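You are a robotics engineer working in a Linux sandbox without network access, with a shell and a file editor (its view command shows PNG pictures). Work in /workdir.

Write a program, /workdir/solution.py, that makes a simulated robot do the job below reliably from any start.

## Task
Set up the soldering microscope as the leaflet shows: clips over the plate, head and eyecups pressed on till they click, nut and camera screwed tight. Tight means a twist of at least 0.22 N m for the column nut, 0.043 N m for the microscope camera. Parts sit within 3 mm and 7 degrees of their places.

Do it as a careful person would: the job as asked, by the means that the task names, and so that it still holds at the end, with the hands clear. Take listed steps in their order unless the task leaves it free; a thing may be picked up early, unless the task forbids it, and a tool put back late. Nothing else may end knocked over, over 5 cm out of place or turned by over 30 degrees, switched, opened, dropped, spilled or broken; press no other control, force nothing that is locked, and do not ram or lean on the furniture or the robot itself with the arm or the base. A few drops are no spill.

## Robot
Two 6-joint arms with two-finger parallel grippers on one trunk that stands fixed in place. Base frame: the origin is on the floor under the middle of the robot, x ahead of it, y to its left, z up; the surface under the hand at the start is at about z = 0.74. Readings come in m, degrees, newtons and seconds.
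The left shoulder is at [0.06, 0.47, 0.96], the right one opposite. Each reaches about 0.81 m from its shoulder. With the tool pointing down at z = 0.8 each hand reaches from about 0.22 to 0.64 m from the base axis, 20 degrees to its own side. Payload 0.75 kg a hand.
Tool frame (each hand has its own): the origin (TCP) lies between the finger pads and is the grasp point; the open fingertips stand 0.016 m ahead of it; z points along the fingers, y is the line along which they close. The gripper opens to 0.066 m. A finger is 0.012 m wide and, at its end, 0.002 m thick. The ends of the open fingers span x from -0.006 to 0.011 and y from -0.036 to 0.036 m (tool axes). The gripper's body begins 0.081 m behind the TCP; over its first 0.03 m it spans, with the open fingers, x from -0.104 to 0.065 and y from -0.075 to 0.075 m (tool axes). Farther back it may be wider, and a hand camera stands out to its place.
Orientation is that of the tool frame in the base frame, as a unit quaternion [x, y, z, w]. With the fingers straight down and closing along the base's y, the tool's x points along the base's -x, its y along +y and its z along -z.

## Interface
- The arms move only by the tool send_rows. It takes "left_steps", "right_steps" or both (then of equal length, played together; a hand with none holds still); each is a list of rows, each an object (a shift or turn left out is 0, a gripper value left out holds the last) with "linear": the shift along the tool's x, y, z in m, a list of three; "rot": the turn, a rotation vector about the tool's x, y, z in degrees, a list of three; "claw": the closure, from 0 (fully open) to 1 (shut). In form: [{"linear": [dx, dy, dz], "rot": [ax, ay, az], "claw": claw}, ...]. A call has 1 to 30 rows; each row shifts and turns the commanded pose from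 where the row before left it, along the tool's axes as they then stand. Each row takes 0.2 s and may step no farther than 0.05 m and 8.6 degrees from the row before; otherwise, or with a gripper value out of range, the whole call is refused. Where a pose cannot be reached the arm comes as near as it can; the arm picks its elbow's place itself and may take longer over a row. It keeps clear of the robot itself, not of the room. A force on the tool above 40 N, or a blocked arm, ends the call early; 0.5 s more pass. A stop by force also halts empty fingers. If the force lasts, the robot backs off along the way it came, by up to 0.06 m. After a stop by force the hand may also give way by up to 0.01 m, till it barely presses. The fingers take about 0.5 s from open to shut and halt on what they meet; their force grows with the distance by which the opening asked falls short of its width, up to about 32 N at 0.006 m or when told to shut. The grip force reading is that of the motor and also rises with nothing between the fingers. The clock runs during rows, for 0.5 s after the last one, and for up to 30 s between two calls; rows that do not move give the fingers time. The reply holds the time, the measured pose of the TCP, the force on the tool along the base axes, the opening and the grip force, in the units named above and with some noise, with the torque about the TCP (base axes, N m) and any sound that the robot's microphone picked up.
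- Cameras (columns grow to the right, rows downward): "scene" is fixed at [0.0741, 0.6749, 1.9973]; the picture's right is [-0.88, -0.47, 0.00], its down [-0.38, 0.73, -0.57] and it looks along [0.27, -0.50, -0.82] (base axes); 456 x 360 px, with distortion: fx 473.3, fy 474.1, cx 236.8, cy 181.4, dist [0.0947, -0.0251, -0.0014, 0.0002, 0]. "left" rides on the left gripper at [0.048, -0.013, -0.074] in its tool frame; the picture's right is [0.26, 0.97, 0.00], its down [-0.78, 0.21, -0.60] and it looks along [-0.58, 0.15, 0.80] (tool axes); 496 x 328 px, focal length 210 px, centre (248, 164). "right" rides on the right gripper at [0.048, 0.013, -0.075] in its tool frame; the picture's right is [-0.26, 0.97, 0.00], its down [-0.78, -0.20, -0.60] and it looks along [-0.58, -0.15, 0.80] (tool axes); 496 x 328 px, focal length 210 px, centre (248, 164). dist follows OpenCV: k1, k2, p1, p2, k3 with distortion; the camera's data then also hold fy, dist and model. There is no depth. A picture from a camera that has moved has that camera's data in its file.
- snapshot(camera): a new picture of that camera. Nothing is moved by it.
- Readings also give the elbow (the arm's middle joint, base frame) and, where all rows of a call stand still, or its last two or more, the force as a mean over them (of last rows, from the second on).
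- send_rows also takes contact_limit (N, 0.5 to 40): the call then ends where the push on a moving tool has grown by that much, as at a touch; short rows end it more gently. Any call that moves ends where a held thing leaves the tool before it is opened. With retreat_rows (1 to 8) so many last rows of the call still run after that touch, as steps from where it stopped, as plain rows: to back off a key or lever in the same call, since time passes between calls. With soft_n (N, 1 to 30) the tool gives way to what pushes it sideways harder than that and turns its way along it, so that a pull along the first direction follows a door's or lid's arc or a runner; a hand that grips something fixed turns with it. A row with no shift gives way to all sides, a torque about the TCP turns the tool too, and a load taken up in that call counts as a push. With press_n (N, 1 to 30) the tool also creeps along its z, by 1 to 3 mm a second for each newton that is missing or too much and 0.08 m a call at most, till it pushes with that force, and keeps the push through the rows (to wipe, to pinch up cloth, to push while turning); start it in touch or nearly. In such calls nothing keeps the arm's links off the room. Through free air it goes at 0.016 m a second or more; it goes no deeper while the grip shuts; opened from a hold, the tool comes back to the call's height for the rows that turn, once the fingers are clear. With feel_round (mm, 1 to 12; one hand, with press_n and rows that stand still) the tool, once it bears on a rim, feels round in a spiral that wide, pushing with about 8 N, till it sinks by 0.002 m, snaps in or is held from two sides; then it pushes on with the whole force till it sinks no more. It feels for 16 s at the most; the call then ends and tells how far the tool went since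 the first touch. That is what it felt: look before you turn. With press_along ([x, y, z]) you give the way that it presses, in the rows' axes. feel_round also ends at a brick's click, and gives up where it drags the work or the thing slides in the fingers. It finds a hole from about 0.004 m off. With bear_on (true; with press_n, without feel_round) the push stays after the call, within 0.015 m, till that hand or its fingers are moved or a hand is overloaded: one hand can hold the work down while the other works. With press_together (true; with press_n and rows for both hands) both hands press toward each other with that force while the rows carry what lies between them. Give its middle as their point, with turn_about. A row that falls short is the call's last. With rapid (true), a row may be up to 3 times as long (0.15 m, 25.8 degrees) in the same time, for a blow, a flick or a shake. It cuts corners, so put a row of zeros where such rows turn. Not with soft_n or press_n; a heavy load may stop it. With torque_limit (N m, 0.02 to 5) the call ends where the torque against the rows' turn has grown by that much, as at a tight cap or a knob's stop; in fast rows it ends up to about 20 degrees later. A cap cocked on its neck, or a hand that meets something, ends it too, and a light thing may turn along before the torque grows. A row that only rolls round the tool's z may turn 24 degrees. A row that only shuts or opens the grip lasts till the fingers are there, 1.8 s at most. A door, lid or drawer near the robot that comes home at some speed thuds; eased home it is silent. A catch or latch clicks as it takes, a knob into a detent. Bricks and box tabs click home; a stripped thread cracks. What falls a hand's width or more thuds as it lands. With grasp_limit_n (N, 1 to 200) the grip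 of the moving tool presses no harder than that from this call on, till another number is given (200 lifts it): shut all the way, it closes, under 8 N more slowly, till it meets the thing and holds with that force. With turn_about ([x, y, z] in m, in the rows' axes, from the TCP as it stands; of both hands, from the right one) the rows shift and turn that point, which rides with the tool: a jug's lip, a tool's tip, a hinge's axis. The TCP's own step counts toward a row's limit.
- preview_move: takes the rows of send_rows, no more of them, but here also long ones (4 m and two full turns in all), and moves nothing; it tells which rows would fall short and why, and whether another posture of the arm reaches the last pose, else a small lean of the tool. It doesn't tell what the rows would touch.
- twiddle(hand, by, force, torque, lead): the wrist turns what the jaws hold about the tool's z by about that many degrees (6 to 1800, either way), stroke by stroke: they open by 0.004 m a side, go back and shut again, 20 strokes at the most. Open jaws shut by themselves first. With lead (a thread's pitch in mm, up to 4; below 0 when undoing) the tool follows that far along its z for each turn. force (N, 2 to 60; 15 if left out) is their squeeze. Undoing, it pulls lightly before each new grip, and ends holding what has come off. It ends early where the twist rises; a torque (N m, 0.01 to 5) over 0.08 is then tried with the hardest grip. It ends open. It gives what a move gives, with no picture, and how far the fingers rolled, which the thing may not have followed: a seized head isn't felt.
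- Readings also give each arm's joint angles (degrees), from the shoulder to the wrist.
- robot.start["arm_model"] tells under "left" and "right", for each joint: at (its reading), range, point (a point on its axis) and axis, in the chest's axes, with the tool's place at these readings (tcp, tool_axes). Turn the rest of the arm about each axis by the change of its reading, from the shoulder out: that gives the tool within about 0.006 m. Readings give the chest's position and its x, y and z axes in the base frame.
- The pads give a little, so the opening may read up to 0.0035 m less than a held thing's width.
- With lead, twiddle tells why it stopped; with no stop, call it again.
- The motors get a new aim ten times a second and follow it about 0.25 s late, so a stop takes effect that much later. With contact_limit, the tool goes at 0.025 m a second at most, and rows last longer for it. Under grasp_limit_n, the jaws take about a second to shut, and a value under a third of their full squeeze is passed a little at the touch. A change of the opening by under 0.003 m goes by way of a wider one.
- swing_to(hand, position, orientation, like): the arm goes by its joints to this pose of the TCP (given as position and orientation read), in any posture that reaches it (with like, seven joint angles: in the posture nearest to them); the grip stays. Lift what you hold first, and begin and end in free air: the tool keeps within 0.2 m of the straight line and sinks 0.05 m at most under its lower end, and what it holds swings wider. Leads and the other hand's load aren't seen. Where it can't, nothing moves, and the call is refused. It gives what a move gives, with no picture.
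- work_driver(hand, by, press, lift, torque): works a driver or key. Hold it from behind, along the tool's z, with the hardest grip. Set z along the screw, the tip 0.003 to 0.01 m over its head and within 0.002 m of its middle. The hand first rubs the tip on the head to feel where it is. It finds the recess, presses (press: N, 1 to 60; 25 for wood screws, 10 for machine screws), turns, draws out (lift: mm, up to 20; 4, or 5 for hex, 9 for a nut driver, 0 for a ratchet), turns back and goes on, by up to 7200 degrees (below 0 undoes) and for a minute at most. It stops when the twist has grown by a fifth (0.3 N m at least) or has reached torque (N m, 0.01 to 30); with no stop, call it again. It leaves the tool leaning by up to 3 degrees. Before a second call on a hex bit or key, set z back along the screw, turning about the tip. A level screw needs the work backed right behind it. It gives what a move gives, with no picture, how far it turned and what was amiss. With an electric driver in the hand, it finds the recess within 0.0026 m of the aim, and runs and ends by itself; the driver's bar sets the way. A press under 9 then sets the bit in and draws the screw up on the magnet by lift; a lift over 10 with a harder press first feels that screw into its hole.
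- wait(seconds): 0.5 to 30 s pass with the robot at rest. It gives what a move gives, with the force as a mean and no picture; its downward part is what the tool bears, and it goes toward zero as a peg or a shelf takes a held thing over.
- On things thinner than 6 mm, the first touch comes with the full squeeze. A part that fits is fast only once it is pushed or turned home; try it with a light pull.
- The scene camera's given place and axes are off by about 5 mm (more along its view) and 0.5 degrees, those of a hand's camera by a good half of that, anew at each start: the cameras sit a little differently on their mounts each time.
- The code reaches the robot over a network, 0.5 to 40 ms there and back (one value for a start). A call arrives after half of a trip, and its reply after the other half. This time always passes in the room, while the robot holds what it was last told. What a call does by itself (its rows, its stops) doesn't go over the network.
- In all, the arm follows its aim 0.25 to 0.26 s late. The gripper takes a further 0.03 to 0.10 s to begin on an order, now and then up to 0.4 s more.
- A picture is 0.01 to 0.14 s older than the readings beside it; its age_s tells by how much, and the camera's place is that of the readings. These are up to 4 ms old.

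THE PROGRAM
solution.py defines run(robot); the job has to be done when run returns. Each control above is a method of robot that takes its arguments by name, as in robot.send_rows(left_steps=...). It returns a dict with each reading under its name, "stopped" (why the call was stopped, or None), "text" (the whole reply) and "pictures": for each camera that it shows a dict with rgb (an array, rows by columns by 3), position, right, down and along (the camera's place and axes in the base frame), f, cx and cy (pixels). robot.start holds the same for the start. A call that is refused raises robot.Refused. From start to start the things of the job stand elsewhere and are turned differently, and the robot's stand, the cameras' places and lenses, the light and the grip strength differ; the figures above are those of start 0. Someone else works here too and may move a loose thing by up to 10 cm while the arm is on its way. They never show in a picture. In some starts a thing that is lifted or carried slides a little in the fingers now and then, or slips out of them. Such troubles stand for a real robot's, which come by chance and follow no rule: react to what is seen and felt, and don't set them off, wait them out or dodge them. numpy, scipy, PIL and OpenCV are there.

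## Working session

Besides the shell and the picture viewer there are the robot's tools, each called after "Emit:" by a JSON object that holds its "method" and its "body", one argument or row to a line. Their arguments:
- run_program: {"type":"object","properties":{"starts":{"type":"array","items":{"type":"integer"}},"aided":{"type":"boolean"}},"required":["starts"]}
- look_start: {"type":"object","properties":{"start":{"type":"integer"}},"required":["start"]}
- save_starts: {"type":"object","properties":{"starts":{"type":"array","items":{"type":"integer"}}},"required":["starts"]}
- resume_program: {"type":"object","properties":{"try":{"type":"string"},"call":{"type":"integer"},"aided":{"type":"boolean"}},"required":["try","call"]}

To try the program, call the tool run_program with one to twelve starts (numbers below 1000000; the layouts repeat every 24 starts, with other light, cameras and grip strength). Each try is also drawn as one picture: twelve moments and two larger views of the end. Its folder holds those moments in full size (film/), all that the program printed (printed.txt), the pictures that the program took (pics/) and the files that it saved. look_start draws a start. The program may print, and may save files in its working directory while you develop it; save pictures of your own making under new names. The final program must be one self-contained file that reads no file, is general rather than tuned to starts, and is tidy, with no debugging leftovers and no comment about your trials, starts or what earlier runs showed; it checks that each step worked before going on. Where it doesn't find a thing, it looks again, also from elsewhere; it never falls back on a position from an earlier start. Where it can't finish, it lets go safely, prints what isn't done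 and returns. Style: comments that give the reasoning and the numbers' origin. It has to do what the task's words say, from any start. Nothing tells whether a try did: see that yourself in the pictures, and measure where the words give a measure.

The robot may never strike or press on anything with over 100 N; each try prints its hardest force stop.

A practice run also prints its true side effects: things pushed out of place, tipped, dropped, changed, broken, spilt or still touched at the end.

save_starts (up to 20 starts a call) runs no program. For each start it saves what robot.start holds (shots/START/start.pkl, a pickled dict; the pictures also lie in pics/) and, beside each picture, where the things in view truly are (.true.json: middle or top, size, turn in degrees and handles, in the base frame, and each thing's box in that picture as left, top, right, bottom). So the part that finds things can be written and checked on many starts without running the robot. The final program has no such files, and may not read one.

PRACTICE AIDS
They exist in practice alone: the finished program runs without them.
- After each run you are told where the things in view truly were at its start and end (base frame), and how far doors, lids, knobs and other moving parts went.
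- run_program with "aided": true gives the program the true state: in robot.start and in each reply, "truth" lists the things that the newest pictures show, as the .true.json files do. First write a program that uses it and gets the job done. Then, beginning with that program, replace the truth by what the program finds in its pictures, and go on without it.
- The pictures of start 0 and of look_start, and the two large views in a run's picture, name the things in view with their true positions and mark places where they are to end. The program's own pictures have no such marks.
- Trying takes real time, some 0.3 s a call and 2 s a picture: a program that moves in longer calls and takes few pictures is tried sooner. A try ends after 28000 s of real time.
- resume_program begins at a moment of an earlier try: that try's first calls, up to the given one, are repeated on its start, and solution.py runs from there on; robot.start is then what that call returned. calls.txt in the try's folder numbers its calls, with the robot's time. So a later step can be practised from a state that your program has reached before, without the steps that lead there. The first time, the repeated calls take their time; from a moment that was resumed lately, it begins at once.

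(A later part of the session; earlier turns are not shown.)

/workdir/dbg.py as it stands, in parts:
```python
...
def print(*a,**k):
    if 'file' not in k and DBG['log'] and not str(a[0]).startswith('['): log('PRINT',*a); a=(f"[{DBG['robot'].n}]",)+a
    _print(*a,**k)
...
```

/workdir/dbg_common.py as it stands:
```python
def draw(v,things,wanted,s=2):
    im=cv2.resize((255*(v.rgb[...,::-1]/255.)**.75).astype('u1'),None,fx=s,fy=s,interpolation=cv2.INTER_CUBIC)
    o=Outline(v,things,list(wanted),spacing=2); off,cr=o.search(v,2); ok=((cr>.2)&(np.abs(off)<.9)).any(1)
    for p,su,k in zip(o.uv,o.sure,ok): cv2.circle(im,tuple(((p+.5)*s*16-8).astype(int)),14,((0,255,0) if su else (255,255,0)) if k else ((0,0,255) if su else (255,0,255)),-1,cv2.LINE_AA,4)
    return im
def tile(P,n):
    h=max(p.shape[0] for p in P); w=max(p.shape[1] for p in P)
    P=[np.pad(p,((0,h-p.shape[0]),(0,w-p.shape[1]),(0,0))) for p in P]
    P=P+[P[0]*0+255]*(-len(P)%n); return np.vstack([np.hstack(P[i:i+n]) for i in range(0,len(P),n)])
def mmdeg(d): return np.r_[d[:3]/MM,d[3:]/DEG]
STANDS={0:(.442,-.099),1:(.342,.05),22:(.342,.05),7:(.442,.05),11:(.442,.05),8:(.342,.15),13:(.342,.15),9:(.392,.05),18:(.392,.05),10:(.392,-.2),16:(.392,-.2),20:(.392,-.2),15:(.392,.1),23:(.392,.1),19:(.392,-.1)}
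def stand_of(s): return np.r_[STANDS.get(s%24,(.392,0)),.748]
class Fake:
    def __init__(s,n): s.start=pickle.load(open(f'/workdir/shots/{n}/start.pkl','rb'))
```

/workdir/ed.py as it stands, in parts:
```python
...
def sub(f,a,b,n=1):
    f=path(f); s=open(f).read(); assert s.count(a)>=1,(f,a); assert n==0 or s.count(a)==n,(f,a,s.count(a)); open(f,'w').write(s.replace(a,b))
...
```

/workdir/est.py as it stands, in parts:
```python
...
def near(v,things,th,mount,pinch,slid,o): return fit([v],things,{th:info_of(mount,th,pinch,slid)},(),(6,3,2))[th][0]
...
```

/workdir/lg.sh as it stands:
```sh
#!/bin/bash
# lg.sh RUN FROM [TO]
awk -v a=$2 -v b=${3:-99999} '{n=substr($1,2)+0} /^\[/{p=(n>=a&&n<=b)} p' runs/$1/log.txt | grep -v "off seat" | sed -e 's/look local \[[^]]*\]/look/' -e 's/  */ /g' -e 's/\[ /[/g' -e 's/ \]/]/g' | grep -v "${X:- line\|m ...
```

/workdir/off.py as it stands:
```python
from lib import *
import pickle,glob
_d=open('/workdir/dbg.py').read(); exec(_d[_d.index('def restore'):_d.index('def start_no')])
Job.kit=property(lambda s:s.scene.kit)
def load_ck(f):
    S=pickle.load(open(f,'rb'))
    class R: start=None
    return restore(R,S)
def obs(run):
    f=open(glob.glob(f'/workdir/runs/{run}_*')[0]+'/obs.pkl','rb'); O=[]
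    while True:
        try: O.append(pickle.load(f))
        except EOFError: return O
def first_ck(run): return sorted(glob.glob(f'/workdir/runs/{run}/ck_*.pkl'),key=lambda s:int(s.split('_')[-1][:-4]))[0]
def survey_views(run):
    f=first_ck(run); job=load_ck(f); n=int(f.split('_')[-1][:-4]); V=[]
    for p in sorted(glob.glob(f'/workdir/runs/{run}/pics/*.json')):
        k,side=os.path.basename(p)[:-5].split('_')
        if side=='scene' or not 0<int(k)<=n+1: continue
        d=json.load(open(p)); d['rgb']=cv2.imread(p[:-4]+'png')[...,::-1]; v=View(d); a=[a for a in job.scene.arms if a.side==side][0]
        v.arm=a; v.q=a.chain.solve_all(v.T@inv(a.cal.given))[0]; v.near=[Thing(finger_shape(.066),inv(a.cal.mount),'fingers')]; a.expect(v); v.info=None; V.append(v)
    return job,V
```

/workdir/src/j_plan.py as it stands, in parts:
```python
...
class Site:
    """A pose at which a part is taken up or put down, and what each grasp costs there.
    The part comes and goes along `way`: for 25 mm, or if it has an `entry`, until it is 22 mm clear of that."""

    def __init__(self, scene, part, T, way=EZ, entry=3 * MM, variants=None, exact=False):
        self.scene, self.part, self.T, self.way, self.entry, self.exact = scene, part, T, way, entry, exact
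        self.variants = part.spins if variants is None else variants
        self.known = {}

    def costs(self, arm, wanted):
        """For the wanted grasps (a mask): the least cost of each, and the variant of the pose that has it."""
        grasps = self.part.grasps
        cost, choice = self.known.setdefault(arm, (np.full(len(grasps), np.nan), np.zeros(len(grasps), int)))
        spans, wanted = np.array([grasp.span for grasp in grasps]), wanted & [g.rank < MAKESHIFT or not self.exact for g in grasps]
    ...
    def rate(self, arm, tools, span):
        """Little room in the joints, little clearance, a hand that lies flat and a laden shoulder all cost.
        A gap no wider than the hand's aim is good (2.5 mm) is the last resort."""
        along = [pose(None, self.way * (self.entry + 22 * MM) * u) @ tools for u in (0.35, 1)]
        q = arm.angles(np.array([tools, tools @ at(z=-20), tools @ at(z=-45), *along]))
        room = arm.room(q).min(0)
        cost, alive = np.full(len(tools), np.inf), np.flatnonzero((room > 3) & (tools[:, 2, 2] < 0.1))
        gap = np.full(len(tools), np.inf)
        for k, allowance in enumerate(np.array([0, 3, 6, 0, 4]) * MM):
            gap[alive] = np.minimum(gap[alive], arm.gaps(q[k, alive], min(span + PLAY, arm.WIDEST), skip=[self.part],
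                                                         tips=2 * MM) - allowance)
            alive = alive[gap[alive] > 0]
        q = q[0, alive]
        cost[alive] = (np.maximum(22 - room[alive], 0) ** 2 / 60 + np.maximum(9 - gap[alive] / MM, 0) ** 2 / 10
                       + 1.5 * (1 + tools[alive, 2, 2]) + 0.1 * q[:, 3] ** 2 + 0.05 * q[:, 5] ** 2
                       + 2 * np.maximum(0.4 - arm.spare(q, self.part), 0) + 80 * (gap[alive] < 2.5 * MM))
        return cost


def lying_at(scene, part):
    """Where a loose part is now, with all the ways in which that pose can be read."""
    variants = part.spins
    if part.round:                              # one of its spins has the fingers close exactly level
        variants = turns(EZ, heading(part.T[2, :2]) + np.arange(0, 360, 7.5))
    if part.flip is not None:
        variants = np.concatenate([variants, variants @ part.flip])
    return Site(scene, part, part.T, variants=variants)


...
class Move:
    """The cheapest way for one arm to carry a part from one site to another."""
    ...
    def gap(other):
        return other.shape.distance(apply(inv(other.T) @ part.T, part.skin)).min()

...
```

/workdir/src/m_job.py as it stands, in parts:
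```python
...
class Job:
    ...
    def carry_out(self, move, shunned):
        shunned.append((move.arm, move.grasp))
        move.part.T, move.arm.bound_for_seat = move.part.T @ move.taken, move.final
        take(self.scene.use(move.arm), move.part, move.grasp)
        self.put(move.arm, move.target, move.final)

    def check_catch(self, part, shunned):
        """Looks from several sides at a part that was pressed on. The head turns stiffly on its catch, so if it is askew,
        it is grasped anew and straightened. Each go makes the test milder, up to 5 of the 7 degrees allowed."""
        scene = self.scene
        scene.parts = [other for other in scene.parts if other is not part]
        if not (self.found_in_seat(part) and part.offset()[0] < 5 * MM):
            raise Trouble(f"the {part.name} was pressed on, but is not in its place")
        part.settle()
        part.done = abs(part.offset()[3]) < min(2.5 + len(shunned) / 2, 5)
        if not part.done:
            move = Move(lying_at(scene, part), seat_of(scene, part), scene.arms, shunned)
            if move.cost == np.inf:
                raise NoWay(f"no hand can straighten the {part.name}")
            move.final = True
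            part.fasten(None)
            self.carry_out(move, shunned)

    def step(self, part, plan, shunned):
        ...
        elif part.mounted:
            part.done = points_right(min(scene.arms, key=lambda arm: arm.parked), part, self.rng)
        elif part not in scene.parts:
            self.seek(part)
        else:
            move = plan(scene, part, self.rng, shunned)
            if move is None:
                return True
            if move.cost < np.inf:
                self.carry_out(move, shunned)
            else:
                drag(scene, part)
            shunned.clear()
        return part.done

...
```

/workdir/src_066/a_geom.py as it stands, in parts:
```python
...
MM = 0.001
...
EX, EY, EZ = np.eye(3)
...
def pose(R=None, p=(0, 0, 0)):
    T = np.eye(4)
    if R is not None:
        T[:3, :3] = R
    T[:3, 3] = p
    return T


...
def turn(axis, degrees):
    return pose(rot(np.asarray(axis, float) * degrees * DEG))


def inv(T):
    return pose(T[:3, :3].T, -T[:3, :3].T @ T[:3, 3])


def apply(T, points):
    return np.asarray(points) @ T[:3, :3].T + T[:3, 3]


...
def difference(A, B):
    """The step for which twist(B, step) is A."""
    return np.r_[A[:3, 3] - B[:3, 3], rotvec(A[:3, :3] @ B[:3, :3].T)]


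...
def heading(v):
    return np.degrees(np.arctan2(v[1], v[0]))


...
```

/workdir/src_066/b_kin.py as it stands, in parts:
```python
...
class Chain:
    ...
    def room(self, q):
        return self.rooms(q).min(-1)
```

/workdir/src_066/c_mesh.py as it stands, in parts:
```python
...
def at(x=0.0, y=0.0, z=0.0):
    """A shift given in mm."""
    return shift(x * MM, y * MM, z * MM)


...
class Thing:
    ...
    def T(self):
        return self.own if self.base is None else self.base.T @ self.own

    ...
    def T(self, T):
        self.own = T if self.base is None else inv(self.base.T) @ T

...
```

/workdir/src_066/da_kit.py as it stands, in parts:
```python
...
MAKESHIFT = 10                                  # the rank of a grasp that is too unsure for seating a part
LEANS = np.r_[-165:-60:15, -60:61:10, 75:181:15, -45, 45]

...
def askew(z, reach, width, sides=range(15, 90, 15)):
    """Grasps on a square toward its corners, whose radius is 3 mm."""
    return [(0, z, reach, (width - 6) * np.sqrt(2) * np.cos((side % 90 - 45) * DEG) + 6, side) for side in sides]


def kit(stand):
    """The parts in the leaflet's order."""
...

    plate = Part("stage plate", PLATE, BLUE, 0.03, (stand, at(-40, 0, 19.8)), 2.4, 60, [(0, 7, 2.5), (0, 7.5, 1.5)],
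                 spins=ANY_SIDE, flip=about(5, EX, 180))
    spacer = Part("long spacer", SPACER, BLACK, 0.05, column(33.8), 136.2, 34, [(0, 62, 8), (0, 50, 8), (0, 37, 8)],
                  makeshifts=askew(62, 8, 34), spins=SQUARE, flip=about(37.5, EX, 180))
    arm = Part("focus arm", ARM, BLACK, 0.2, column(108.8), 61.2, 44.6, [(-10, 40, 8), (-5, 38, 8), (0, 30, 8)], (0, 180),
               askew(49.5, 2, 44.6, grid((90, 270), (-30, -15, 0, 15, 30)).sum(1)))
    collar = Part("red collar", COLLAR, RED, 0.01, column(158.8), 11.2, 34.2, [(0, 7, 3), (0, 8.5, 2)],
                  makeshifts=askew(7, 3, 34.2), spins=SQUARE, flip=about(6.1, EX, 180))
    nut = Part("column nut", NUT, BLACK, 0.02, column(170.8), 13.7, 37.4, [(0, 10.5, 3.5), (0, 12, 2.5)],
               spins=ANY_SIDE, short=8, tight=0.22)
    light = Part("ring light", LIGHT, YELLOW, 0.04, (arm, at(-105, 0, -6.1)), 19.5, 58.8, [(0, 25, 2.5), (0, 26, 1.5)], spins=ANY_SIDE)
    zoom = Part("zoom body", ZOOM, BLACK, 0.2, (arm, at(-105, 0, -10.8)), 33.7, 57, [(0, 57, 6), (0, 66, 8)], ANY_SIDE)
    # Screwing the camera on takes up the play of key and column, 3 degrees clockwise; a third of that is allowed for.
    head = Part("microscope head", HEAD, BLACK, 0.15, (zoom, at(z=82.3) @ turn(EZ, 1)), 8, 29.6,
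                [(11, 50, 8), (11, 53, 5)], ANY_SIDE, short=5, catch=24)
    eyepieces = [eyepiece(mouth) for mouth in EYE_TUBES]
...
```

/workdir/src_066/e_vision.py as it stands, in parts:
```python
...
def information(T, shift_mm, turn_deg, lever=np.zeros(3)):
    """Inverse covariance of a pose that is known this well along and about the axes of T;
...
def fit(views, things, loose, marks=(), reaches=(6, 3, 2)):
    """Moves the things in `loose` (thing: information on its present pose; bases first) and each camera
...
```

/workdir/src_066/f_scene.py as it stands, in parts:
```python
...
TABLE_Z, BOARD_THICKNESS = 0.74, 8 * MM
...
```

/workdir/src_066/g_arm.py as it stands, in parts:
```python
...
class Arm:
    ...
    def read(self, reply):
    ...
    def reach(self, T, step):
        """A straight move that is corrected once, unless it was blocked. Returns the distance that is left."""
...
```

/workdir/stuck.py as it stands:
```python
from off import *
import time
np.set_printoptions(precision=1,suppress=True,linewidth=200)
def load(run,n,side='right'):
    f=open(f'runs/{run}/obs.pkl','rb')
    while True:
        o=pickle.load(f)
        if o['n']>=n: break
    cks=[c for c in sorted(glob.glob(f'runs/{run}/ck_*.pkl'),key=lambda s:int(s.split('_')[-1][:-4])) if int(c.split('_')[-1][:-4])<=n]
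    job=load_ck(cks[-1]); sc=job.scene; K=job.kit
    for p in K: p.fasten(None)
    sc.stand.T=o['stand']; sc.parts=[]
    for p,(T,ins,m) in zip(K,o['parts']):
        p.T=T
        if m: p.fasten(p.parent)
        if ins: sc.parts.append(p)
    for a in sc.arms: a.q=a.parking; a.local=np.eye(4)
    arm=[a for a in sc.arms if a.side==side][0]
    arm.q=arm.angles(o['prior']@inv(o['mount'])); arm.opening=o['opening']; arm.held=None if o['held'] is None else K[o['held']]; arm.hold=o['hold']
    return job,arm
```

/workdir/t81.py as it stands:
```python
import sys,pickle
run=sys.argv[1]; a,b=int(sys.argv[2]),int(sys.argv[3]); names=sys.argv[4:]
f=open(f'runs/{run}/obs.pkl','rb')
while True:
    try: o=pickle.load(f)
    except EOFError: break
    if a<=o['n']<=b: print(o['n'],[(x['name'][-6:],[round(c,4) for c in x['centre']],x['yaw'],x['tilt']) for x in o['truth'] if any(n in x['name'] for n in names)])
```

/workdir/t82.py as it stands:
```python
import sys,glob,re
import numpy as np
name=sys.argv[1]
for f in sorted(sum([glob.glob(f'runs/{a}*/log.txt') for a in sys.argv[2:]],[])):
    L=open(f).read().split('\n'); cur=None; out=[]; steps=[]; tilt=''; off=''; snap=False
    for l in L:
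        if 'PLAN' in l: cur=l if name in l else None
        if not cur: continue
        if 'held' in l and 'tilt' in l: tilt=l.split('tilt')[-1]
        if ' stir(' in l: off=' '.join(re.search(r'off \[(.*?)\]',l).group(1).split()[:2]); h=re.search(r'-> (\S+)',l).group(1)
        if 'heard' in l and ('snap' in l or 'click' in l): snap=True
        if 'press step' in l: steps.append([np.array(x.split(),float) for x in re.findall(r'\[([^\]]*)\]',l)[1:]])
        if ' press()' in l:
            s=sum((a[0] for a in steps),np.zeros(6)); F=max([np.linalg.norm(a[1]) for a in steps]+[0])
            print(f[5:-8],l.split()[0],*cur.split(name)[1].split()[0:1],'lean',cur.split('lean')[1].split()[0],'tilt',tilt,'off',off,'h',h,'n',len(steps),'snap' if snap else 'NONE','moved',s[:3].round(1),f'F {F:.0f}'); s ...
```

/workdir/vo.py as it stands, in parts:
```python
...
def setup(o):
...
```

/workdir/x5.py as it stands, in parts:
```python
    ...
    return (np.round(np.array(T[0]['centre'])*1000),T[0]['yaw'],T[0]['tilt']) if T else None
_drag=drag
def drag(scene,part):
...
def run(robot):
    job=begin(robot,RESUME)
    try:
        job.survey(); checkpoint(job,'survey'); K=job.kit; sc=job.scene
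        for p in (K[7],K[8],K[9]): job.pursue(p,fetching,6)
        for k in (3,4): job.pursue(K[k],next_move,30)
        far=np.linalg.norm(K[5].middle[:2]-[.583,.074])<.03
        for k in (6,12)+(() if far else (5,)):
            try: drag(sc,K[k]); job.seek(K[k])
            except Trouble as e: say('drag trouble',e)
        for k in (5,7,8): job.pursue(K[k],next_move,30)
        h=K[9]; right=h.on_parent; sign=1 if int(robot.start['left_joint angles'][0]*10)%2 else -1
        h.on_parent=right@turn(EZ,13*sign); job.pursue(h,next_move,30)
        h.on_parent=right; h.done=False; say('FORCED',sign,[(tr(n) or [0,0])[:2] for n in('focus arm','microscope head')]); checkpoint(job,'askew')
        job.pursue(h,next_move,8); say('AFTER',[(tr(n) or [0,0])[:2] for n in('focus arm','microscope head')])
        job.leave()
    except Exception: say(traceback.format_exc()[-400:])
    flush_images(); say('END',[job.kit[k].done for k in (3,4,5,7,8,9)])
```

```bash
cd /workdir && cp src_066/k_skills.py src_066/j_plan.py src/ && cat > e.py <<'E'
from ed import *
sub('m_job','''            if move.cost < np.inf:
                self.carry_out(move, shunned)
            else:
                drag(scene, part)
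''','''            self.carry_out(move, shunned)
''')
sub('j_p','''    The part comes and goes along `way`: for 25 mm, or if it has an `entry`, until it is 22 mm clear of that."""

    def __init__(self, scene, part, T, way=EZ, entry=3 * MM, variants=None, exact=False):''','''    The part comes and goes along `way`: for 25 mm, or if it has an `entry`, until it is 22 mm clear of that.
    The joints keep `leeway` degrees from their stops, for the corrections that a closer look brings."""

    def __init__(self, scene, part, T, way=EZ, entry=3 * MM, variants=None, exact=False, leeway=3):''')
sub('j_p','''        self.known = {}
''','''        self.leeway, self.known = leeway, {}
''')
sub('j_p','''A gap no wider than the hand's aim is good (2.5 mm) is the last resort."""''','''A gap no wider than the hand's aim is good (2.5 mm) is the last resort, and so is a joint within 3 degrees of its stop."""''')
sub('j_p','(room > 3) & (tools','(room > self.leeway) & (tools')
sub('j_p','80 * (gap[alive] < 2.5 * MM))','80 * (gap[alive] < 2.5 * MM) + 40 * (room[alive] < 3))')
sub('j_p','''with all the ways in which that pose can be read."""''','''with all the ways in which that pose can be read. It must be taken even at the edge of reach."""''')
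sub('j_p','return Site(scene, part, part.T, variants=variants)','return Site(scene, part, part.T, variants=variants, leeway=1.5)')
sub('da_kit','''LEANS = np.r_[-165:-60:15, -60:61:10, 75:181:15, -45, 45]''','''# A low part far away asks for all the lean that keeps the hand camera off the bench: 48 degrees.
LEANS = np.r_[-165:-60:15, -60:61:10, 75:181:15, -45, 45, -48, 48]''')
sub('da_kit','makeshifts=askew(7, 3, 34.2), spins','makeshifts=askew(7, 3, 34.2) + [(9, 8.5, 2, 34.2, 0)], spins')
E
python e.py && cat > t92.py <<'E'
from stuck import *
job=load_ck('runs/064_start102/ck_334.pkl')
sc=job.scene; K=job.kit; p=K[5]; new=kit(sc.stand); p.grasps=new[5].grasps
for a in sc.arms: a.q=a.parking; a.local=np.eye(4)
for x,y in ((.5875,.06),(.599,.017),(.611,-.012),(.62,-.012),(.63,-.012),(.64,-.012)):
    out=[]
    for yaw in (116,100,85,70,55,40):
        p.T=pose(turn(EZ,yaw)[:3,:3],[x,y,TABLE_Z]); t=time.time()
        s=lying_at(sc,p); m=Move(s,s,sc.arms)
        out.append(f'{m.cost:.0f}'+(f'{m.arm.side[0]}/{m.grasp.lean}/{m.grasp.side}/{m.grasp.rank}/{m.grasp.pinch[0]/MM:.0f}' if m.cost<np.inf else ''))
    print(x,y,*out)
E
timeout 200 python t92.py; python - <<'E'
s=open('x5.py').read()
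s=s[:s.index('_drag=drag')]+s[s.index('_cc=Job'):]
s=s[:s.index('        far=np')]+s[s.index('        for k in (5,7,8)'):]
s=s.replace("for p in (K[7],K[8],K[9]):","for p in (K[5],K[7],K[8],K[9]):")
open('x5.py','w').write(s)
E
./go.sh x5.py None 'range(16)'
```

```text
0.5875 0.06 17l/30/30/10/0 21l/30/45/10/0 18l/30/60/10/0 14l/30/75/10/0 5l/30/0/0/0 13l/-30/0/1/0
0.599 0.017 112l/-30/15/10/0 194l/-40/30/10/0 196l/-40/45/10/0 194l/-40/60/10/0 193l/-40/75/10/0 18l/-40/0/10/9
0.611 -0.012 278r/48/30/10/0 198l/48/30/10/0 200l/48/45/10/0 198l/48/60/10/0 22r/48/0/1/0 112l/50/0/10/9
0.62 -0.012 281l/48/15/10/0 inf inf inf inf 112l/-40/0/10/9
0.63 -0.012 inf inf inf inf inf inf
0.64 -0.012 inf inf inf inf inf inf
3161 solution.py
```

Emit:
{"method": "run_program", "body": {
  "starts": [150,151,155,103],
  "aided": true
}}

```text
start 150: the program ran to its end; ended at 796 s after 501 calls; force stops 0; side effects: none; picture: runs/069_start150/film.png
truly, at the start (base frame, m): stage plate middle [0.273, 0.169, 0.753], turned -74.0 degrees; stage clip middle [0.414, 0.305, 0.753], turned -43.0 degrees; stage clip middle [0.272, 0.347, 0.753], turned -74.0 degrees; long spacer middle [0.382, 0.121, 0.785], turned -175.0 degrees; focus arm middle [0.444, 0.236, 0.773], turned -90.0 degrees; red collar middle [0.583, 0.074, 0.746], turned 117.0 degrees; ring light middle [0.398, 0.394, 0.76], turned 82.0 degrees; zoom body middle [0.631, -0.132, 0.766], turned -89.0 degrees; eyepiece middle [0.336, -0.361, 0.773], turned -171.0 degrees; eyepiece middle [0.274, -0.347, 0.773], turned -10.0 degrees; camera adapter middle [0.316, -0.157, 0.776], turned 133.0 degrees; column nut middle [0.526, 0.355, 0.756], turned -83.0 degrees; microscope head middle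 [0.452, -0.324, 0.784], turned 119.0 degrees; eyecup middle [0.678, -0.176, 0.748], turned 97.0 degrees; eyecup middle [0.259, -0.134, 0.756], turned -122.0 degrees; microscope camera middle [0.341, -0.303, 0.769], turned 28.0 degrees
truly, at the end (base frame, m): stage plate middle [0.273, 0.169, 0.753], turned -74.0 degrees; stage clip middle [0.414, 0.305, 0.753], turned -40.0 degrees; stage clip middle [0.272, 0.347, 0.753], turned -74.0 degrees; long spacer middle [0.457, 0.0, 0.82], turned -179.0 degrees; focus arm middle [0.399, 0.0, 0.881], turned -90.0 degrees; red collar middle [0.457, 0.0, 0.913], turned 89.0 degrees; ring light middle [0.353, 0.001, 0.864], turned 59.0 degrees; zoom body middle [0.359, 0.001, 0.89], turned -93.0 degrees; eyepiece middle [0.336, -0.361, 0.773], turned -171.0 degrees; eyepiece middle [0.274, -0.347, 0.773], turned -10.0 degrees; camera adapter middle [0.316, -0.157, 0.776], turned 133.0 degrees; column nut middle [0.526, 0.355, 0.756], turned -83.0 degrees; microscope head middle [0.343, 0.001, 0.963], turned -87.0 degrees; eyecup middle [0.678, -0.176, 0.748], turned 97.0 degrees; eyecup middle [0.259, -0.134, 0.756], turned -122.0 degrees; microscope camera middle [0.341, -0.303, 0.769], turned 28.0 degrees
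[205] Trying again: the left arm was stopped: stopped in row 9 (left hand): the held thing left the tool; the commanded pose is now the measured one.
[290] Trying again: the right arm was stopped: stopped in row 12 (right hand): the held thing left the tool; the commanded pose is now the measured one.
[390] FORCED 1 [(array([399.,   1., 881.]), -90.0), (array([342.,  -2., 963.]), -78.0)]
[408] CATCH False 10.7 [('left', 10, 300)] [-90.0, -87.0, -78.0]
[408] Trying again: the fingers do not get round the microscope head.
[456] CATCH False 3.6 [('left', 10, 285)] [-90.0, -92.0, -85.0]
[497] CATCH True 1.9 [('left', 10, 300)] [-90.0, -93.0, -87.0]
[497] AFTER [(array([399.,   0., 881.]), -90.0), (array([343.,   1., 963.]), -87.0)]
[501] END [True, True, True, True, True, True]

start 151: the program ran to its end; ended at 539 s after 352 calls; force stops 0; side effects: none; picture: runs/069_start151/film.png
truly, at the start (base frame, m): stage plate middle [0.352, 0.211, 0.753], turned -90.0 degrees; stage clip middle [0.493, 0.195, 0.753], turned -65.0 degrees; stage clip middle [0.497, 0.434, 0.747], turned -132.0 degrees; long spacer middle [0.555, 0.163, 0.785], turned -171.0 degrees; focus arm middle [0.494, 0.286, 0.773], turned -90.0 degrees; red collar middle [0.417, 0.204, 0.754], turned -71.0 degrees; ring light middle [0.371, 0.413, 0.762], turned -83.0 degrees; zoom body middle [0.475, -0.113, 0.793], turned -58.0 degrees; eyepiece middle [0.306, -0.09, 0.773], turned 86.0 degrees; eyepiece middle [0.363, -0.17, 0.773], turned 54.0 degrees; camera adapter middle [0.301, -0.245, 0.776], turned -157.0 degrees; column nut middle [0.483, 0.384, 0.756], turned -90.0 degrees; microscope head middle [0.604, -0.249, 0.78], turned 67.0 degrees; eyecup middle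 [0.634, -0.122, 0.748], turned 150.0 degrees; eyecup middle [0.442, -0.219, 0.756], turned -36.0 degrees; microscope camera middle [0.449, -0.299, 0.769], turned -1.0 degrees
truly, at the end (base frame, m): stage clip middle [0.497, 0.434, 0.747], turned -133.0 degrees; long spacer middle [0.507, 0.05, 0.819], turned -90.0 degrees; focus arm middle [0.449, 0.05, 0.881], turned -90.0 degrees; red collar middle [0.507, 0.05, 0.913], turned 90.0 degrees; eyepiece middle [0.306, -0.09, 0.773], turned 86.0 degrees; eyepiece middle [0.363, -0.17, 0.773], turned 54.0 degrees; camera adapter middle [0.301, -0.245, 0.776], turned -157.0 degrees; microscope head middle [0.394, 0.05, 0.964], turned -87.0 degrees; eyecup middle [0.634, -0.122, 0.748], turned 150.0 degrees
[305] FORCED 1 [(array([449.,  51., 881.]), -90.0), (array([393.,  47., 964.]), -74.0)]
[348] CATCH True 2.2 [('left', 10, 300)] [-90.0, -92.0, -87.0]
[348] AFTER [(array([449.,  50., 881.]), -90.0), (array([394.,  50., 964.]), -87.0)]
[352] END [True, True, True, True, True, True]

start 155: the program ran to its end; ended at 601 s after 391 calls; force stops 0; side effects: none; picture: runs/069_start155/film.png
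truly, at the start (base frame, m): stage plate middle [0.547, 0.198, 0.753], turned 116.0 degrees; stage clip middle [0.293, 0.035, 0.747], turned -47.0 degrees; stage clip middle [0.361, 0.211, 0.753], turned -13.0 degrees; long spacer middle [0.537, 0.417, 0.785], turned 59.0 degrees; focus arm middle [0.494, 0.286, 0.773], turned -90.0 degrees; red collar middle [0.31, 0.282, 0.754], turned 119.0 degrees; ring light middle [0.452, 0.376, 0.762], turned -90.0 degrees; zoom body middle [0.667, -0.051, 0.785], turned 15.0 degrees; eyepiece middle [0.401, -0.221, 0.773], turned -100.0 degrees; eyepiece middle [0.58, -0.319, 0.773], turned -79.0 degrees; camera adapter middle [0.424, -0.085, 0.776], turned -116.0 degrees; column nut middle [0.389, 0.478, 0.748], turned 165.0 degrees; microscope head middle [0.616, -0.173, 0.776], turned -141.0 degrees; eyecup middle [0.476, -0.087, 0.756], turned 5.0 degrees; eyecup middle [0.62, 0.066, 0.748], turned 162.0 degrees; microscope camera middle [0.348, -0.328, 0.769], turned 34.0 degrees
truly, at the end (base frame, m): stage plate middle [0.547, 0.198, 0.753], turned 116.0 degrees; stage clip middle [0.293, 0.035, 0.747], turned -48.0 degrees; stage clip middle [0.361, 0.211, 0.753], turned -13.0 degrees; long spacer middle [0.507, 0.051, 0.819], turned -90.0 degrees; focus arm middle [0.449, 0.051, 0.881], turned -90.0 degrees; red collar middle [0.507, 0.051, 0.913], turned 180.0 degrees; ring light middle [0.402, 0.049, 0.864], turned -120.0 degrees; zoom body middle [0.408, 0.049, 0.89], turned -87.0 degrees; eyepiece middle [0.401, -0.221, 0.773], turned -100.0 degrees; eyepiece middle [0.58, -0.319, 0.773], turned -79.0 degrees; camera adapter middle [0.38, -0.055, 0.776], turned -121.0 degrees; column nut middle [0.389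, 0.478, 0.748], turned 165.0 degrees; microscope head middle [0.393, 0.05, 0.963], turned -91.0 degrees; eyecup middle [0.62, 0.066, 0.748], turned 162.0 degrees; microscope camera middle [0.348, -0.328, 0.769], turned 34.0 degrees
[99] Trying again: the long spacer slipped out of the fingers.
[175] Trying again: there is no room for the fingers beside the red collar.
[306] Trying again: the fingers do not get round the microscope head.
[341] FORCED -1 [(array([449.,  51., 881.]), -90.0), (array([392.,  52., 963.]), -102.0)]
[387] CATCH True -1.6 [('left', 10, 315)] [-90.0, -87.0, -91.0]
[387] AFTER [(array([449.,  51., 881.]), -90.0), (array([393.,  50., 963.]), -91.0)]
[391] END [True, True, True, True, True, True]

start 103: the program ran to its end; ended at 846 s after 538 calls; force stops 0; side effects: none; picture: runs/069_start103/film.png
truly, at the start (base frame, m): stage plate middle [0.352, 0.211, 0.753], turned -90.0 degrees; stage clip middle [0.493, 0.195, 0.753], turned -65.0 degrees; stage clip middle [0.497, 0.434, 0.747], turned -132.0 degrees; long spacer middle [0.555, 0.163, 0.785], turned -171.0 degrees; focus arm middle [0.494, 0.286, 0.773], turned -90.0 degrees; red collar middle [0.417, 0.204, 0.754], turned -71.0 degrees; ring light middle [0.371, 0.413, 0.762], turned -83.0 degrees; zoom body middle [0.475, -0.113, 0.793], turned -58.0 degrees; eyepiece middle [0.306, -0.09, 0.773], turned 86.0 degrees; eyepiece middle [0.363, -0.17, 0.773], turned 54.0 degrees; camera adapter middle [0.301, -0.245, 0.776], turned -157.0 degrees; column nut middle [0.483, 0.384, 0.756], turned -90.0 degrees; microscope head middle [0.604, -0.249, 0.78], turned 67.0 degrees; eyecup middle [0.634, -0.122, 0.748], turned 150.0 degrees; eyecup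 middle [0.442, -0.219, 0.756], turned -36.0 degrees; microscope camera middle [0.449, -0.299, 0.769], turned -1.0 degrees
truly, at the end (base frame, m): stage plate middle [0.352, 0.211, 0.753], turned -90.0 degrees; stage clip middle [0.493, 0.195, 0.753], turned -65.0 degrees; stage clip middle [0.497, 0.434, 0.747], turned -133.0 degrees; long spacer middle [0.507, 0.051, 0.819], turned -90.0 degrees; focus arm middle [0.449, 0.051, 0.881], turned -90.0 degrees; red collar middle [0.507, 0.051, 0.913], turned 90.0 degrees; ring light middle [0.402, 0.05, 0.864], turned -120.0 degrees; zoom body middle [0.408, 0.05, 0.89], turned -87.0 degrees; eyepiece middle [0.306, -0.09, 0.773], turned 86.0 degrees; eyepiece middle [0.363, -0.17, 0.773], turned 54.0 degrees; camera adapter middle [0.301, -0.245, 0.776], turned -157.0 degrees; column nut middle [0.483, 0.384, 0.756], turned -90.0 degrees; microscope head middle [0.392, 0.05, 0.963], turned -91.0 degrees; eyecup middle [0.634, -0.122, 0.748], turned 150.0 degrees; eyecup middle [0.442, -0.219, 0.756], turned -36.0 degrees; microscope camera middle [0.449, -0.299, 0.769], turned -1.0 degrees
[338] Trying again: the microscope head does not click.
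[413] Trying again: the microscope head does not click.
[429] Trying again: the microscope head is not where it was.
[503] FORCED -1 [(array([449.,  51., 881.]), -90.0), (array([392.,  52., 963.]), -101.0)]
[534] CATCH True -1.2 [('left', 10, 315)] [-90.0, -87.0, -91.0]
[534] AFTER [(array([449.,  51., 881.]), -90.0), (array([392.,  50., 963.]), -91.0)]
[538] END [True, True, True, True, True, True]
```

```bash
cd /workdir; python t82.py "microscope head" 069 068 | cut -c1-170; grep -h "PLAN.*head" runs/069*/log.txt | cut -c1-110; grep -h "PLAN microscope head" runs/06[2-5]*/log.txt | grep "final True" | awk '{print $9}' | sort -n | uniq -c | tr '\n' ' '; X=mass W=200 ./lg.sh 069_start103 262 312 | cut -c1-200 | head -60
```

```text
068_start144 [426] right lean 0 tilt  1/0 off 0.2 -0.4 h 3.8 n 4 snap moved [-0.2 -0.4 -7.7] F 16
068_start144 [472] right lean 0 tilt  1/0 off 0.8 -1.2 h -0.7 n 0 NONE moved [0. 0. 0.] F 0
069_start103 [366] right lean 30 tilt  15/0 off 0.5 -0. h 6.4 n 7 NONE moved [-2.   0.1 -1.5] F 35
069_start103 [381] right lean 30 tilt  16/1 off -0.9 0.6 h 6.0 n 7 NONE moved [-1.4 -0.9 -1.6] F 33
069_start103 [395] right lean 30 tilt  18/1 off -1. 0.1 h 5.0 n 6 NONE moved [-2.1  0.7 -0.9] F 30
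069_start103 [409] right lean 30 tilt  18/1 off -1. -0.5 h 4.8 n 6 NONE moved [-1.6  0.8 -1.4] F 30
069_start103 [497] right lean 30 tilt  0/0 off -0.5 -1.2 h 5.5 n 4 snap moved [-1.  -0.6 -6.3] F 24
069_start103 [528] right lean 30 tilt  1/1 off 0.4 -0.3 h -0.6 n 0 NONE moved [0. 0. 0.] F 0
069_start150 [376] right lean 10 tilt  1/1 off -0.2 -0.8 h 5.7 n 4 snap moved [ 0.8  0.1 -8.4] F 19
069_start150 [442] right lean 10 tilt  1/3 off 1.4 2. h -1.6 n 0 NONE moved [0. 0. 0.] F 0
069_start150 [487] right lean 10 tilt  1/1 off 1.7 1.1 h -0.4 n 0 NONE moved [0. 0. 0.] F 0
069_start151 [293] right lean 30 tilt  0/0 off 0.2 1.5 h 4.5 n 4 snap moved [-0.9 -2.3 -5.3] F 19
069_start151 [334] right lean 30 tilt  1/1 off 0.7 1.5 h -0.2 n 0 NONE moved [0. 0. 0.] F 0
069_start155 [333] right lean 30 tilt  1/1 off -1. 0.1 h 5.2 n 4 snap moved [-0.4 -0.9 -8.2] F 20
069_start155 [373] right lean 30 tilt  1/1 off 0.4 0.8 h -0.5 n 0 NONE moved [0. 0. 0.] F 0
[251] PLAN microscope head right cost 1.6 lean 30 rank 0 final False 1s
[273] PLAN microscope head right cost 1.8 lean 30 rank 0 final True 0s
[464] PLAN microscope head right cost 2.4 lean 30 rank 1 final True 0s
[351] PLAN microscope head right cost 0.8 lean 10 rank 0 final True 0s
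[241] PLAN microscope head right cost 1.7 lean 30 rank 0 final False 1s
[266] PLAN microscope head right cost 1.8 lean 30 rank 0 final True 0s
[297] PLAN microscope head right cost 2.1 lean 30 rank 0 final True 0s
[308] PLAN microscope head right cost 2.4 lean 30 rank 1 final True 0s
      1 -45       2 -40       3 -10       7 0      10 10       7 20      13 30       3 40 [262] look stand [0.3 -0.7 0.1] 0.00 | held 0.78/417 d[-0.2 0.1 -1. 0.4 0.5 0.5] truth-me [-0.8 0.1 -0.1] tilt 18/19
[265] look stand [0.2 -0.5 0.] 0.73 | held 0.67/466 d[0.4 -0.1 -0. -0.4 -0.5 -0.3] truth-me [-1.1 0.1 0.1] tilt 1/1
[266] line 12 miss [1.3 1.7 0.5 0.3 0.1 -0.4] F [2. 0.6 0.6]
[267] look stand [0.1 -0.4 -0.] 0.78 | held 0.60/455 d[-0.1 -0. 0.1 -0.1 0.2 0.] truth-me [-0.3 -0.3 0.1] tilt 1/0
[268] line 16 miss [-0.1 1.2 3.1 0.5 0.4 -0.2] F [-1.3 -1.1 5.4]
[269] look stand [0. -0.3 -0.] 0.76 | held 0.67/447 d[-0.3 0.1 -0.2 -0.1 1.4 -0.2] truth-me [-0.2 -0.6 -0.3] tilt 0/1
[269] lower() h 12.6 -> 0.2 off [-0.1 0.6 -0.9 -0.1 0.] F [-1.3 -1.1 5.4]
[270] grip 45.6 -> 45.6 0.1 [0.1 -0.6 -0.2 -0.2 -0.1 0.1]
[271] line 12 miss [0.4 -0.8 0.6 -0.2 -0.2 0.4] F [7.2 4.6 -5.]
[272] line 27 miss [0.9 -1. 0.7 -0.5 -0.5 0.1] F [9. 5.3 -3.9]
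[273] look stand [0. -0.2 -0.1] 0.81 | microscope head 0.72/516 d[-0.1 0.1 0.1 -0.2 -0.1 -0.4] truth-me [-0.2 -0.8 -0.3] tilt 0/0
[273] PLAN microscope head right cost 1.8 lean 30 rank 0 final True 0s
[276] grip 66.0 -> 65.8 0.0 [0. 0.5 -0.2 0.2 -0.1 0.1]
[277] look stand [0. 0.1 0.] 0.72 | microscope head 0.74/591 d[0.7 0.1 0.1 0.1 -0.3 0.3] truth-me [-0.6 -0.9 -0.3] tilt 0/0
[278] line 26 miss [-0.3 0.8 0.2 0.5 0.1 -0.3] F [0. 1.2 2.7]
[279] look stand [-0.1 0.2 0.1] 0.71 | microscope head 0.72/1162 d[0.1 0.2 0.2 0.1 -0.3 -0.] truth-me [-0.5 -1. -0.5] tilt 0/0
[280] grip 53.6 -> 54.3 0.0 [0. 0. -0.2 -0. -0.1 0.]
[281] line 13 miss [0.9 0.2 -0.3 0.4 0. 0.1] F [0.7 0.9 2.8]
[282] line 7 miss [-1.7 1.8 1. 0.1 0.1 0.2] F [-2.3 -1.9 3.]
[283] line 3 miss [-1.2 1.6 0.7 0.1 -0.1 0.2] F [-2. -1.2 3.8]
[284] line 3 miss [0.1 -2.1 -0.8 -0.4 0.1 -0.3] F [3.3 3.9 -4.3]
[285] line 2 miss [0.6 -0.7 0.6 0.2 -0.2 -0.1] F [-0.7 -1.1 3.8]
[286] grip 0.0 -> 28.5 30.5 [0.1 -1.4 -0.4 -0.5 0.2 0.1]
[287] line 30 miss [0.9 -2.6 -2.3 -1. 0.2 0.1] F [0.8 0.6 -9.3]
[288] look stand [-0.1 0.2 0.1] 0.00 | held 0.26/418 d[0.3 -0.1 -2.2 -3.1 16.9 -0.8] truth-me [6.1 -8.6 -4.7] tilt 1/16
[291] look stand [-0.1 0.2 0.1] 0.00 | zoom body 0.00/0 d[-0. 0. 0. 0. 0. -0.] truth-me [0. -0.4 -0.4] tilt 1/0 | held 0.26/458 d[0.1 -0. 0.4 -0.2 -0. 0.2] truth-me [9.4 6.8 -2.6] tilt 17/0
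[292] line 10 miss [0.3 1.2 -0.9 -0.1 -0. 0.2] F [-0.8 2.1 0.6]
[293] look stand [-0.1 0.2 0.1] 0.00 | zoom body 0.00/0 d[-0. 0. 0. 0. 0. 0.] truth-me [0. -0.4 -0.4] tilt 1/0 | held 0.27/456 d[-0.4 -0.1 0.1 0. -0.7 0.3] truth-me [9.5 5.9 -2.7] tilt 17/1
[294] line 5 miss [0.4 0.9 2.1 0.5 -0.1 0.1] F [-0.4 -1.1 1.9]
[295] line 11 miss [2.5 1.1 9.9 1.2 -0.8 -0.2] F [0.9 2.4 5.9]
[295] touch() h 16.7 -> 12.4 off [3.4 2.4 1.2 -0.8 -0.2] F [0.9 2.4 5.9]
[296] look stand [-0.1 0.2 0.1] 0.00 | zoom body 0.00/0 d[-0. -0. 0. -0. -0. 0.] truth-me [0. -0.4 -0.4] tilt 1/0 | held 0.13/456 d[1. -0.2 0.3 -0.8 0.6 0.9] truth-me [8.7 6.4 -1.7] tilt 14/2
[297] stir(2, 0.002) h 11.5 -> 10.2 off [-0.8 -2.4 -0.2 0.6 -0.5] F [-5.5 -10.2 -1.1]
[298] look stand [-0.1 0.2 0.1] 0.00 | zoom body 0.00/0 d[-0. -0. 0. -0. -0. 0.] truth-me [0. -0.4 -0.4] tilt 1/0 | held 0.15/440 d[0.8 0.1 -0.7 -0.7 0.4 0.1] truth-me [8.6 6.6 -1.5] tilt 10/1
[299] stir(2, 0.002) h 10.2 -> 10.2 off [-1.7 -1.7 -0.1 0.5 -0.6] F [-5.1 -9.3 0.]
[300] look stand [-0.1 0.2 0.1] 0.00 | zoom body 0.00/0 d[-0. -0. 0. -0. 0. -0.] truth-me [0. -0.4 -0.4] tilt 1/0 | held 0.21/425 d[0.1 0.1 -0.5 -0.5 -0.2 0.8] truth-me [9.9 6.2 -1.8] tilt 10/1
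[301] line 7 miss [-0.2 -1.6 -3.5 -0.5 0.4 -0.3] F [-4.3 -9.8 -3.5]
[302] look stand [-0.1 0.2 0.1] 0.00 | zoom body 0.00/0 d[-0. -0. 0. 0. 0. -0.] truth-me [0. -0.4 -0.4] tilt 1/0 | held 0.22/430 d[0.1 0. -0.1 -0.1 0.1 0.2] truth-me [9.7 6.4 -1.7] tilt 10/1
[303] line 3 miss [1. -1. -0.5 -0.1 -0.2 -0.] F [-1.1 -2.4 0.9]
[304] line 9 miss [1.4 0.5 8.3 0.5 -0.9 -0.3] F [0.4 0.6 7.2]
[304] touch() h 13.5 -> 10.7 off [2.3 1.1 0.5 -0.9 -0.3] F [0.4 0.6 7.2]
[305] look stand [-0.1 0.2 0.1] 0.00 | zoom body 0.00/0 d[-0. -0. 0. -0. 0. -0.] truth-me [0. -0.4 -0.4] tilt 1/0 | held 0.20/425 d[0. -0. 0.3 -0.1 -0.1 0.1] truth-me [9.2 6.7 -0.3] tilt 11/1
[306] stir(2, 0.0025) h 10.3 -> 10.3 off [-1.4 -2.2 -0. 0.5 -0.5] F [-5.1 -10.8 1.1]
[307] look stand [-0.1 0.2 0.1] 0.00 | zoom body 0.00/0 d[-0. -0. 0. -0. 0. -0.] truth-me [0. -0.4 -0.4] tilt 1/0 | held 0.22/426 d[0. 0.1 -0.4 -0.2 -0.1 0.3] truth-me [9.6 6.6 -2.1] tilt 10/1
[308] stir(2, 0.0025) h 10.9 -> 11.0 off [-2.1 -1.9 0. 0.4 -0.5] F [-4.9 -8.7 1.4]
[309] look stand [-0.1 0.2 0.1] 0.00 | zoom body 0.00/0 d[-0. -0. 0. -0. -0. -0.] truth-me [0. -0.4 -0.4] tilt 1/0 | held 0.21/423 d[-0.1 0. -0.2 -0.1 -0.2 -0.] truth-me [9.9 6.7 -2.] tilt 10/0
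[310] line 7 miss [-1.2 -1.7 -4.2 -0.2 0.5 -0.4] F [-5.3 -10.7 -4.9]
[311] look stand [-0.1 0.2 0.1] 0.00 | zoom body 0.00/0 d[-0. -0. 0. -0. -0. -0.] truth-me [0. -0.4 -0.4] tilt 1/0 | held 0.21/427 d[0.3 0. 0.3 -0.4 0.6 0.3] truth-me [9.7 6.4 -1.8] tilt 10/1
[312] line 2 miss [-0.1 -0.2 -0.9 0. -0.2 0.] F [1.9 2.7 2.5]
```

```bash
cd /workdir && python t81.py 069_start103 277 296 "head" | cut -c1-150; python vo.py 069_start103 279 288; cat > t95.py <<'E'
import sys; sys.argv=['vo','069_start103']
__name__='x'
exec(open('vo.py').read())
for o in O:
    if o['n'] in (279,288,291): T=o['parts'][9][0]; print(o['n'],heading(T[:,0])-90)
o=[o for o in O if o['n']==288][0]; v,held=setup(o); h=v.near[1]
o0=[o for o in O if o['n']==279][0]
tool0=o0['T']@inv(o0['mount']); rel=inv(o0['parts'][9][0])@tool0@at(z=20)
g=min(held.grasps,key=lambda g:np.abs(g.T-rel).sum()); print(g.side,g.lean,g.rank)
before=inv(o['mount'])@inv(g.T); pinch=inv(o['mount'])@pose(None,apply(inv(g.T),g.pinch)); slid=1.5
doubt = np.array([slid, 0.4, slid, 0.5 + 0.7 * slid, 2.5 * slid, 0.5 + 0.7 * slid]); v.info=None
for spin in (0,-7,7,-14,14,-21,21):
    h.T=before@pose(None,g.pinch)@turn(EZ,spin)@pose(None,-g.pinch)
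    r=fit([v],[t for t in sc.things if t is not held],{h:information(pinch,doubt[:3],doubt[3:],h.T[:3,:3]@g.pinch)},(),(7,4,2,2))[h]
    print(spin,r,np.degrees(difference(inv(before)@h.T,np.eye(4))[3:]))
E
timeout 100 python t95.py
```

```text
277 [('e head', [0.431, -0.106, 0.784], 171.0, 0)]
279 [('e head', [0.431, -0.106, 0.784], 171.0, 0)]
288 [('e head', [0.434, -0.115, 0.812], -178.0, 1)]
291 [('e head', [0.402, 0.061, 0.989], -93.0, 17)]
293 [('e head', [0.403, 0.061, 0.978], -92.0, 17)]
296 [('e head', [0.404, 0.061, 0.974], -95.0, 14)]
279 -189.06456786088432
288 -187.91595244347724
291 -102.51391083892801
60 30 0
0 (np.float64(0.2221469096795975), 513) [-2.45 -4.09  3.13]
-7 (np.float64(0.12213253122725751), 493) [-1.04 -1.71 -5.29]
7 (np.float64(0.3388830666921312), 545) [-0.81 -1.35  7.6 ]
-14 (np.float64(0.13330041937811732), 478) [  1.38  -2.02 -13.58]
14 (np.float64(0.181480850812976), 559) [ 1.38  0.63 13.58]
-21 (np.float64(0.11763085297975195), 482) [  2.73   3.71 -20.3 ]
21 (np.float64(0.10303779093756334), 558) [ 0.57 -1.32 20.3 ]
```

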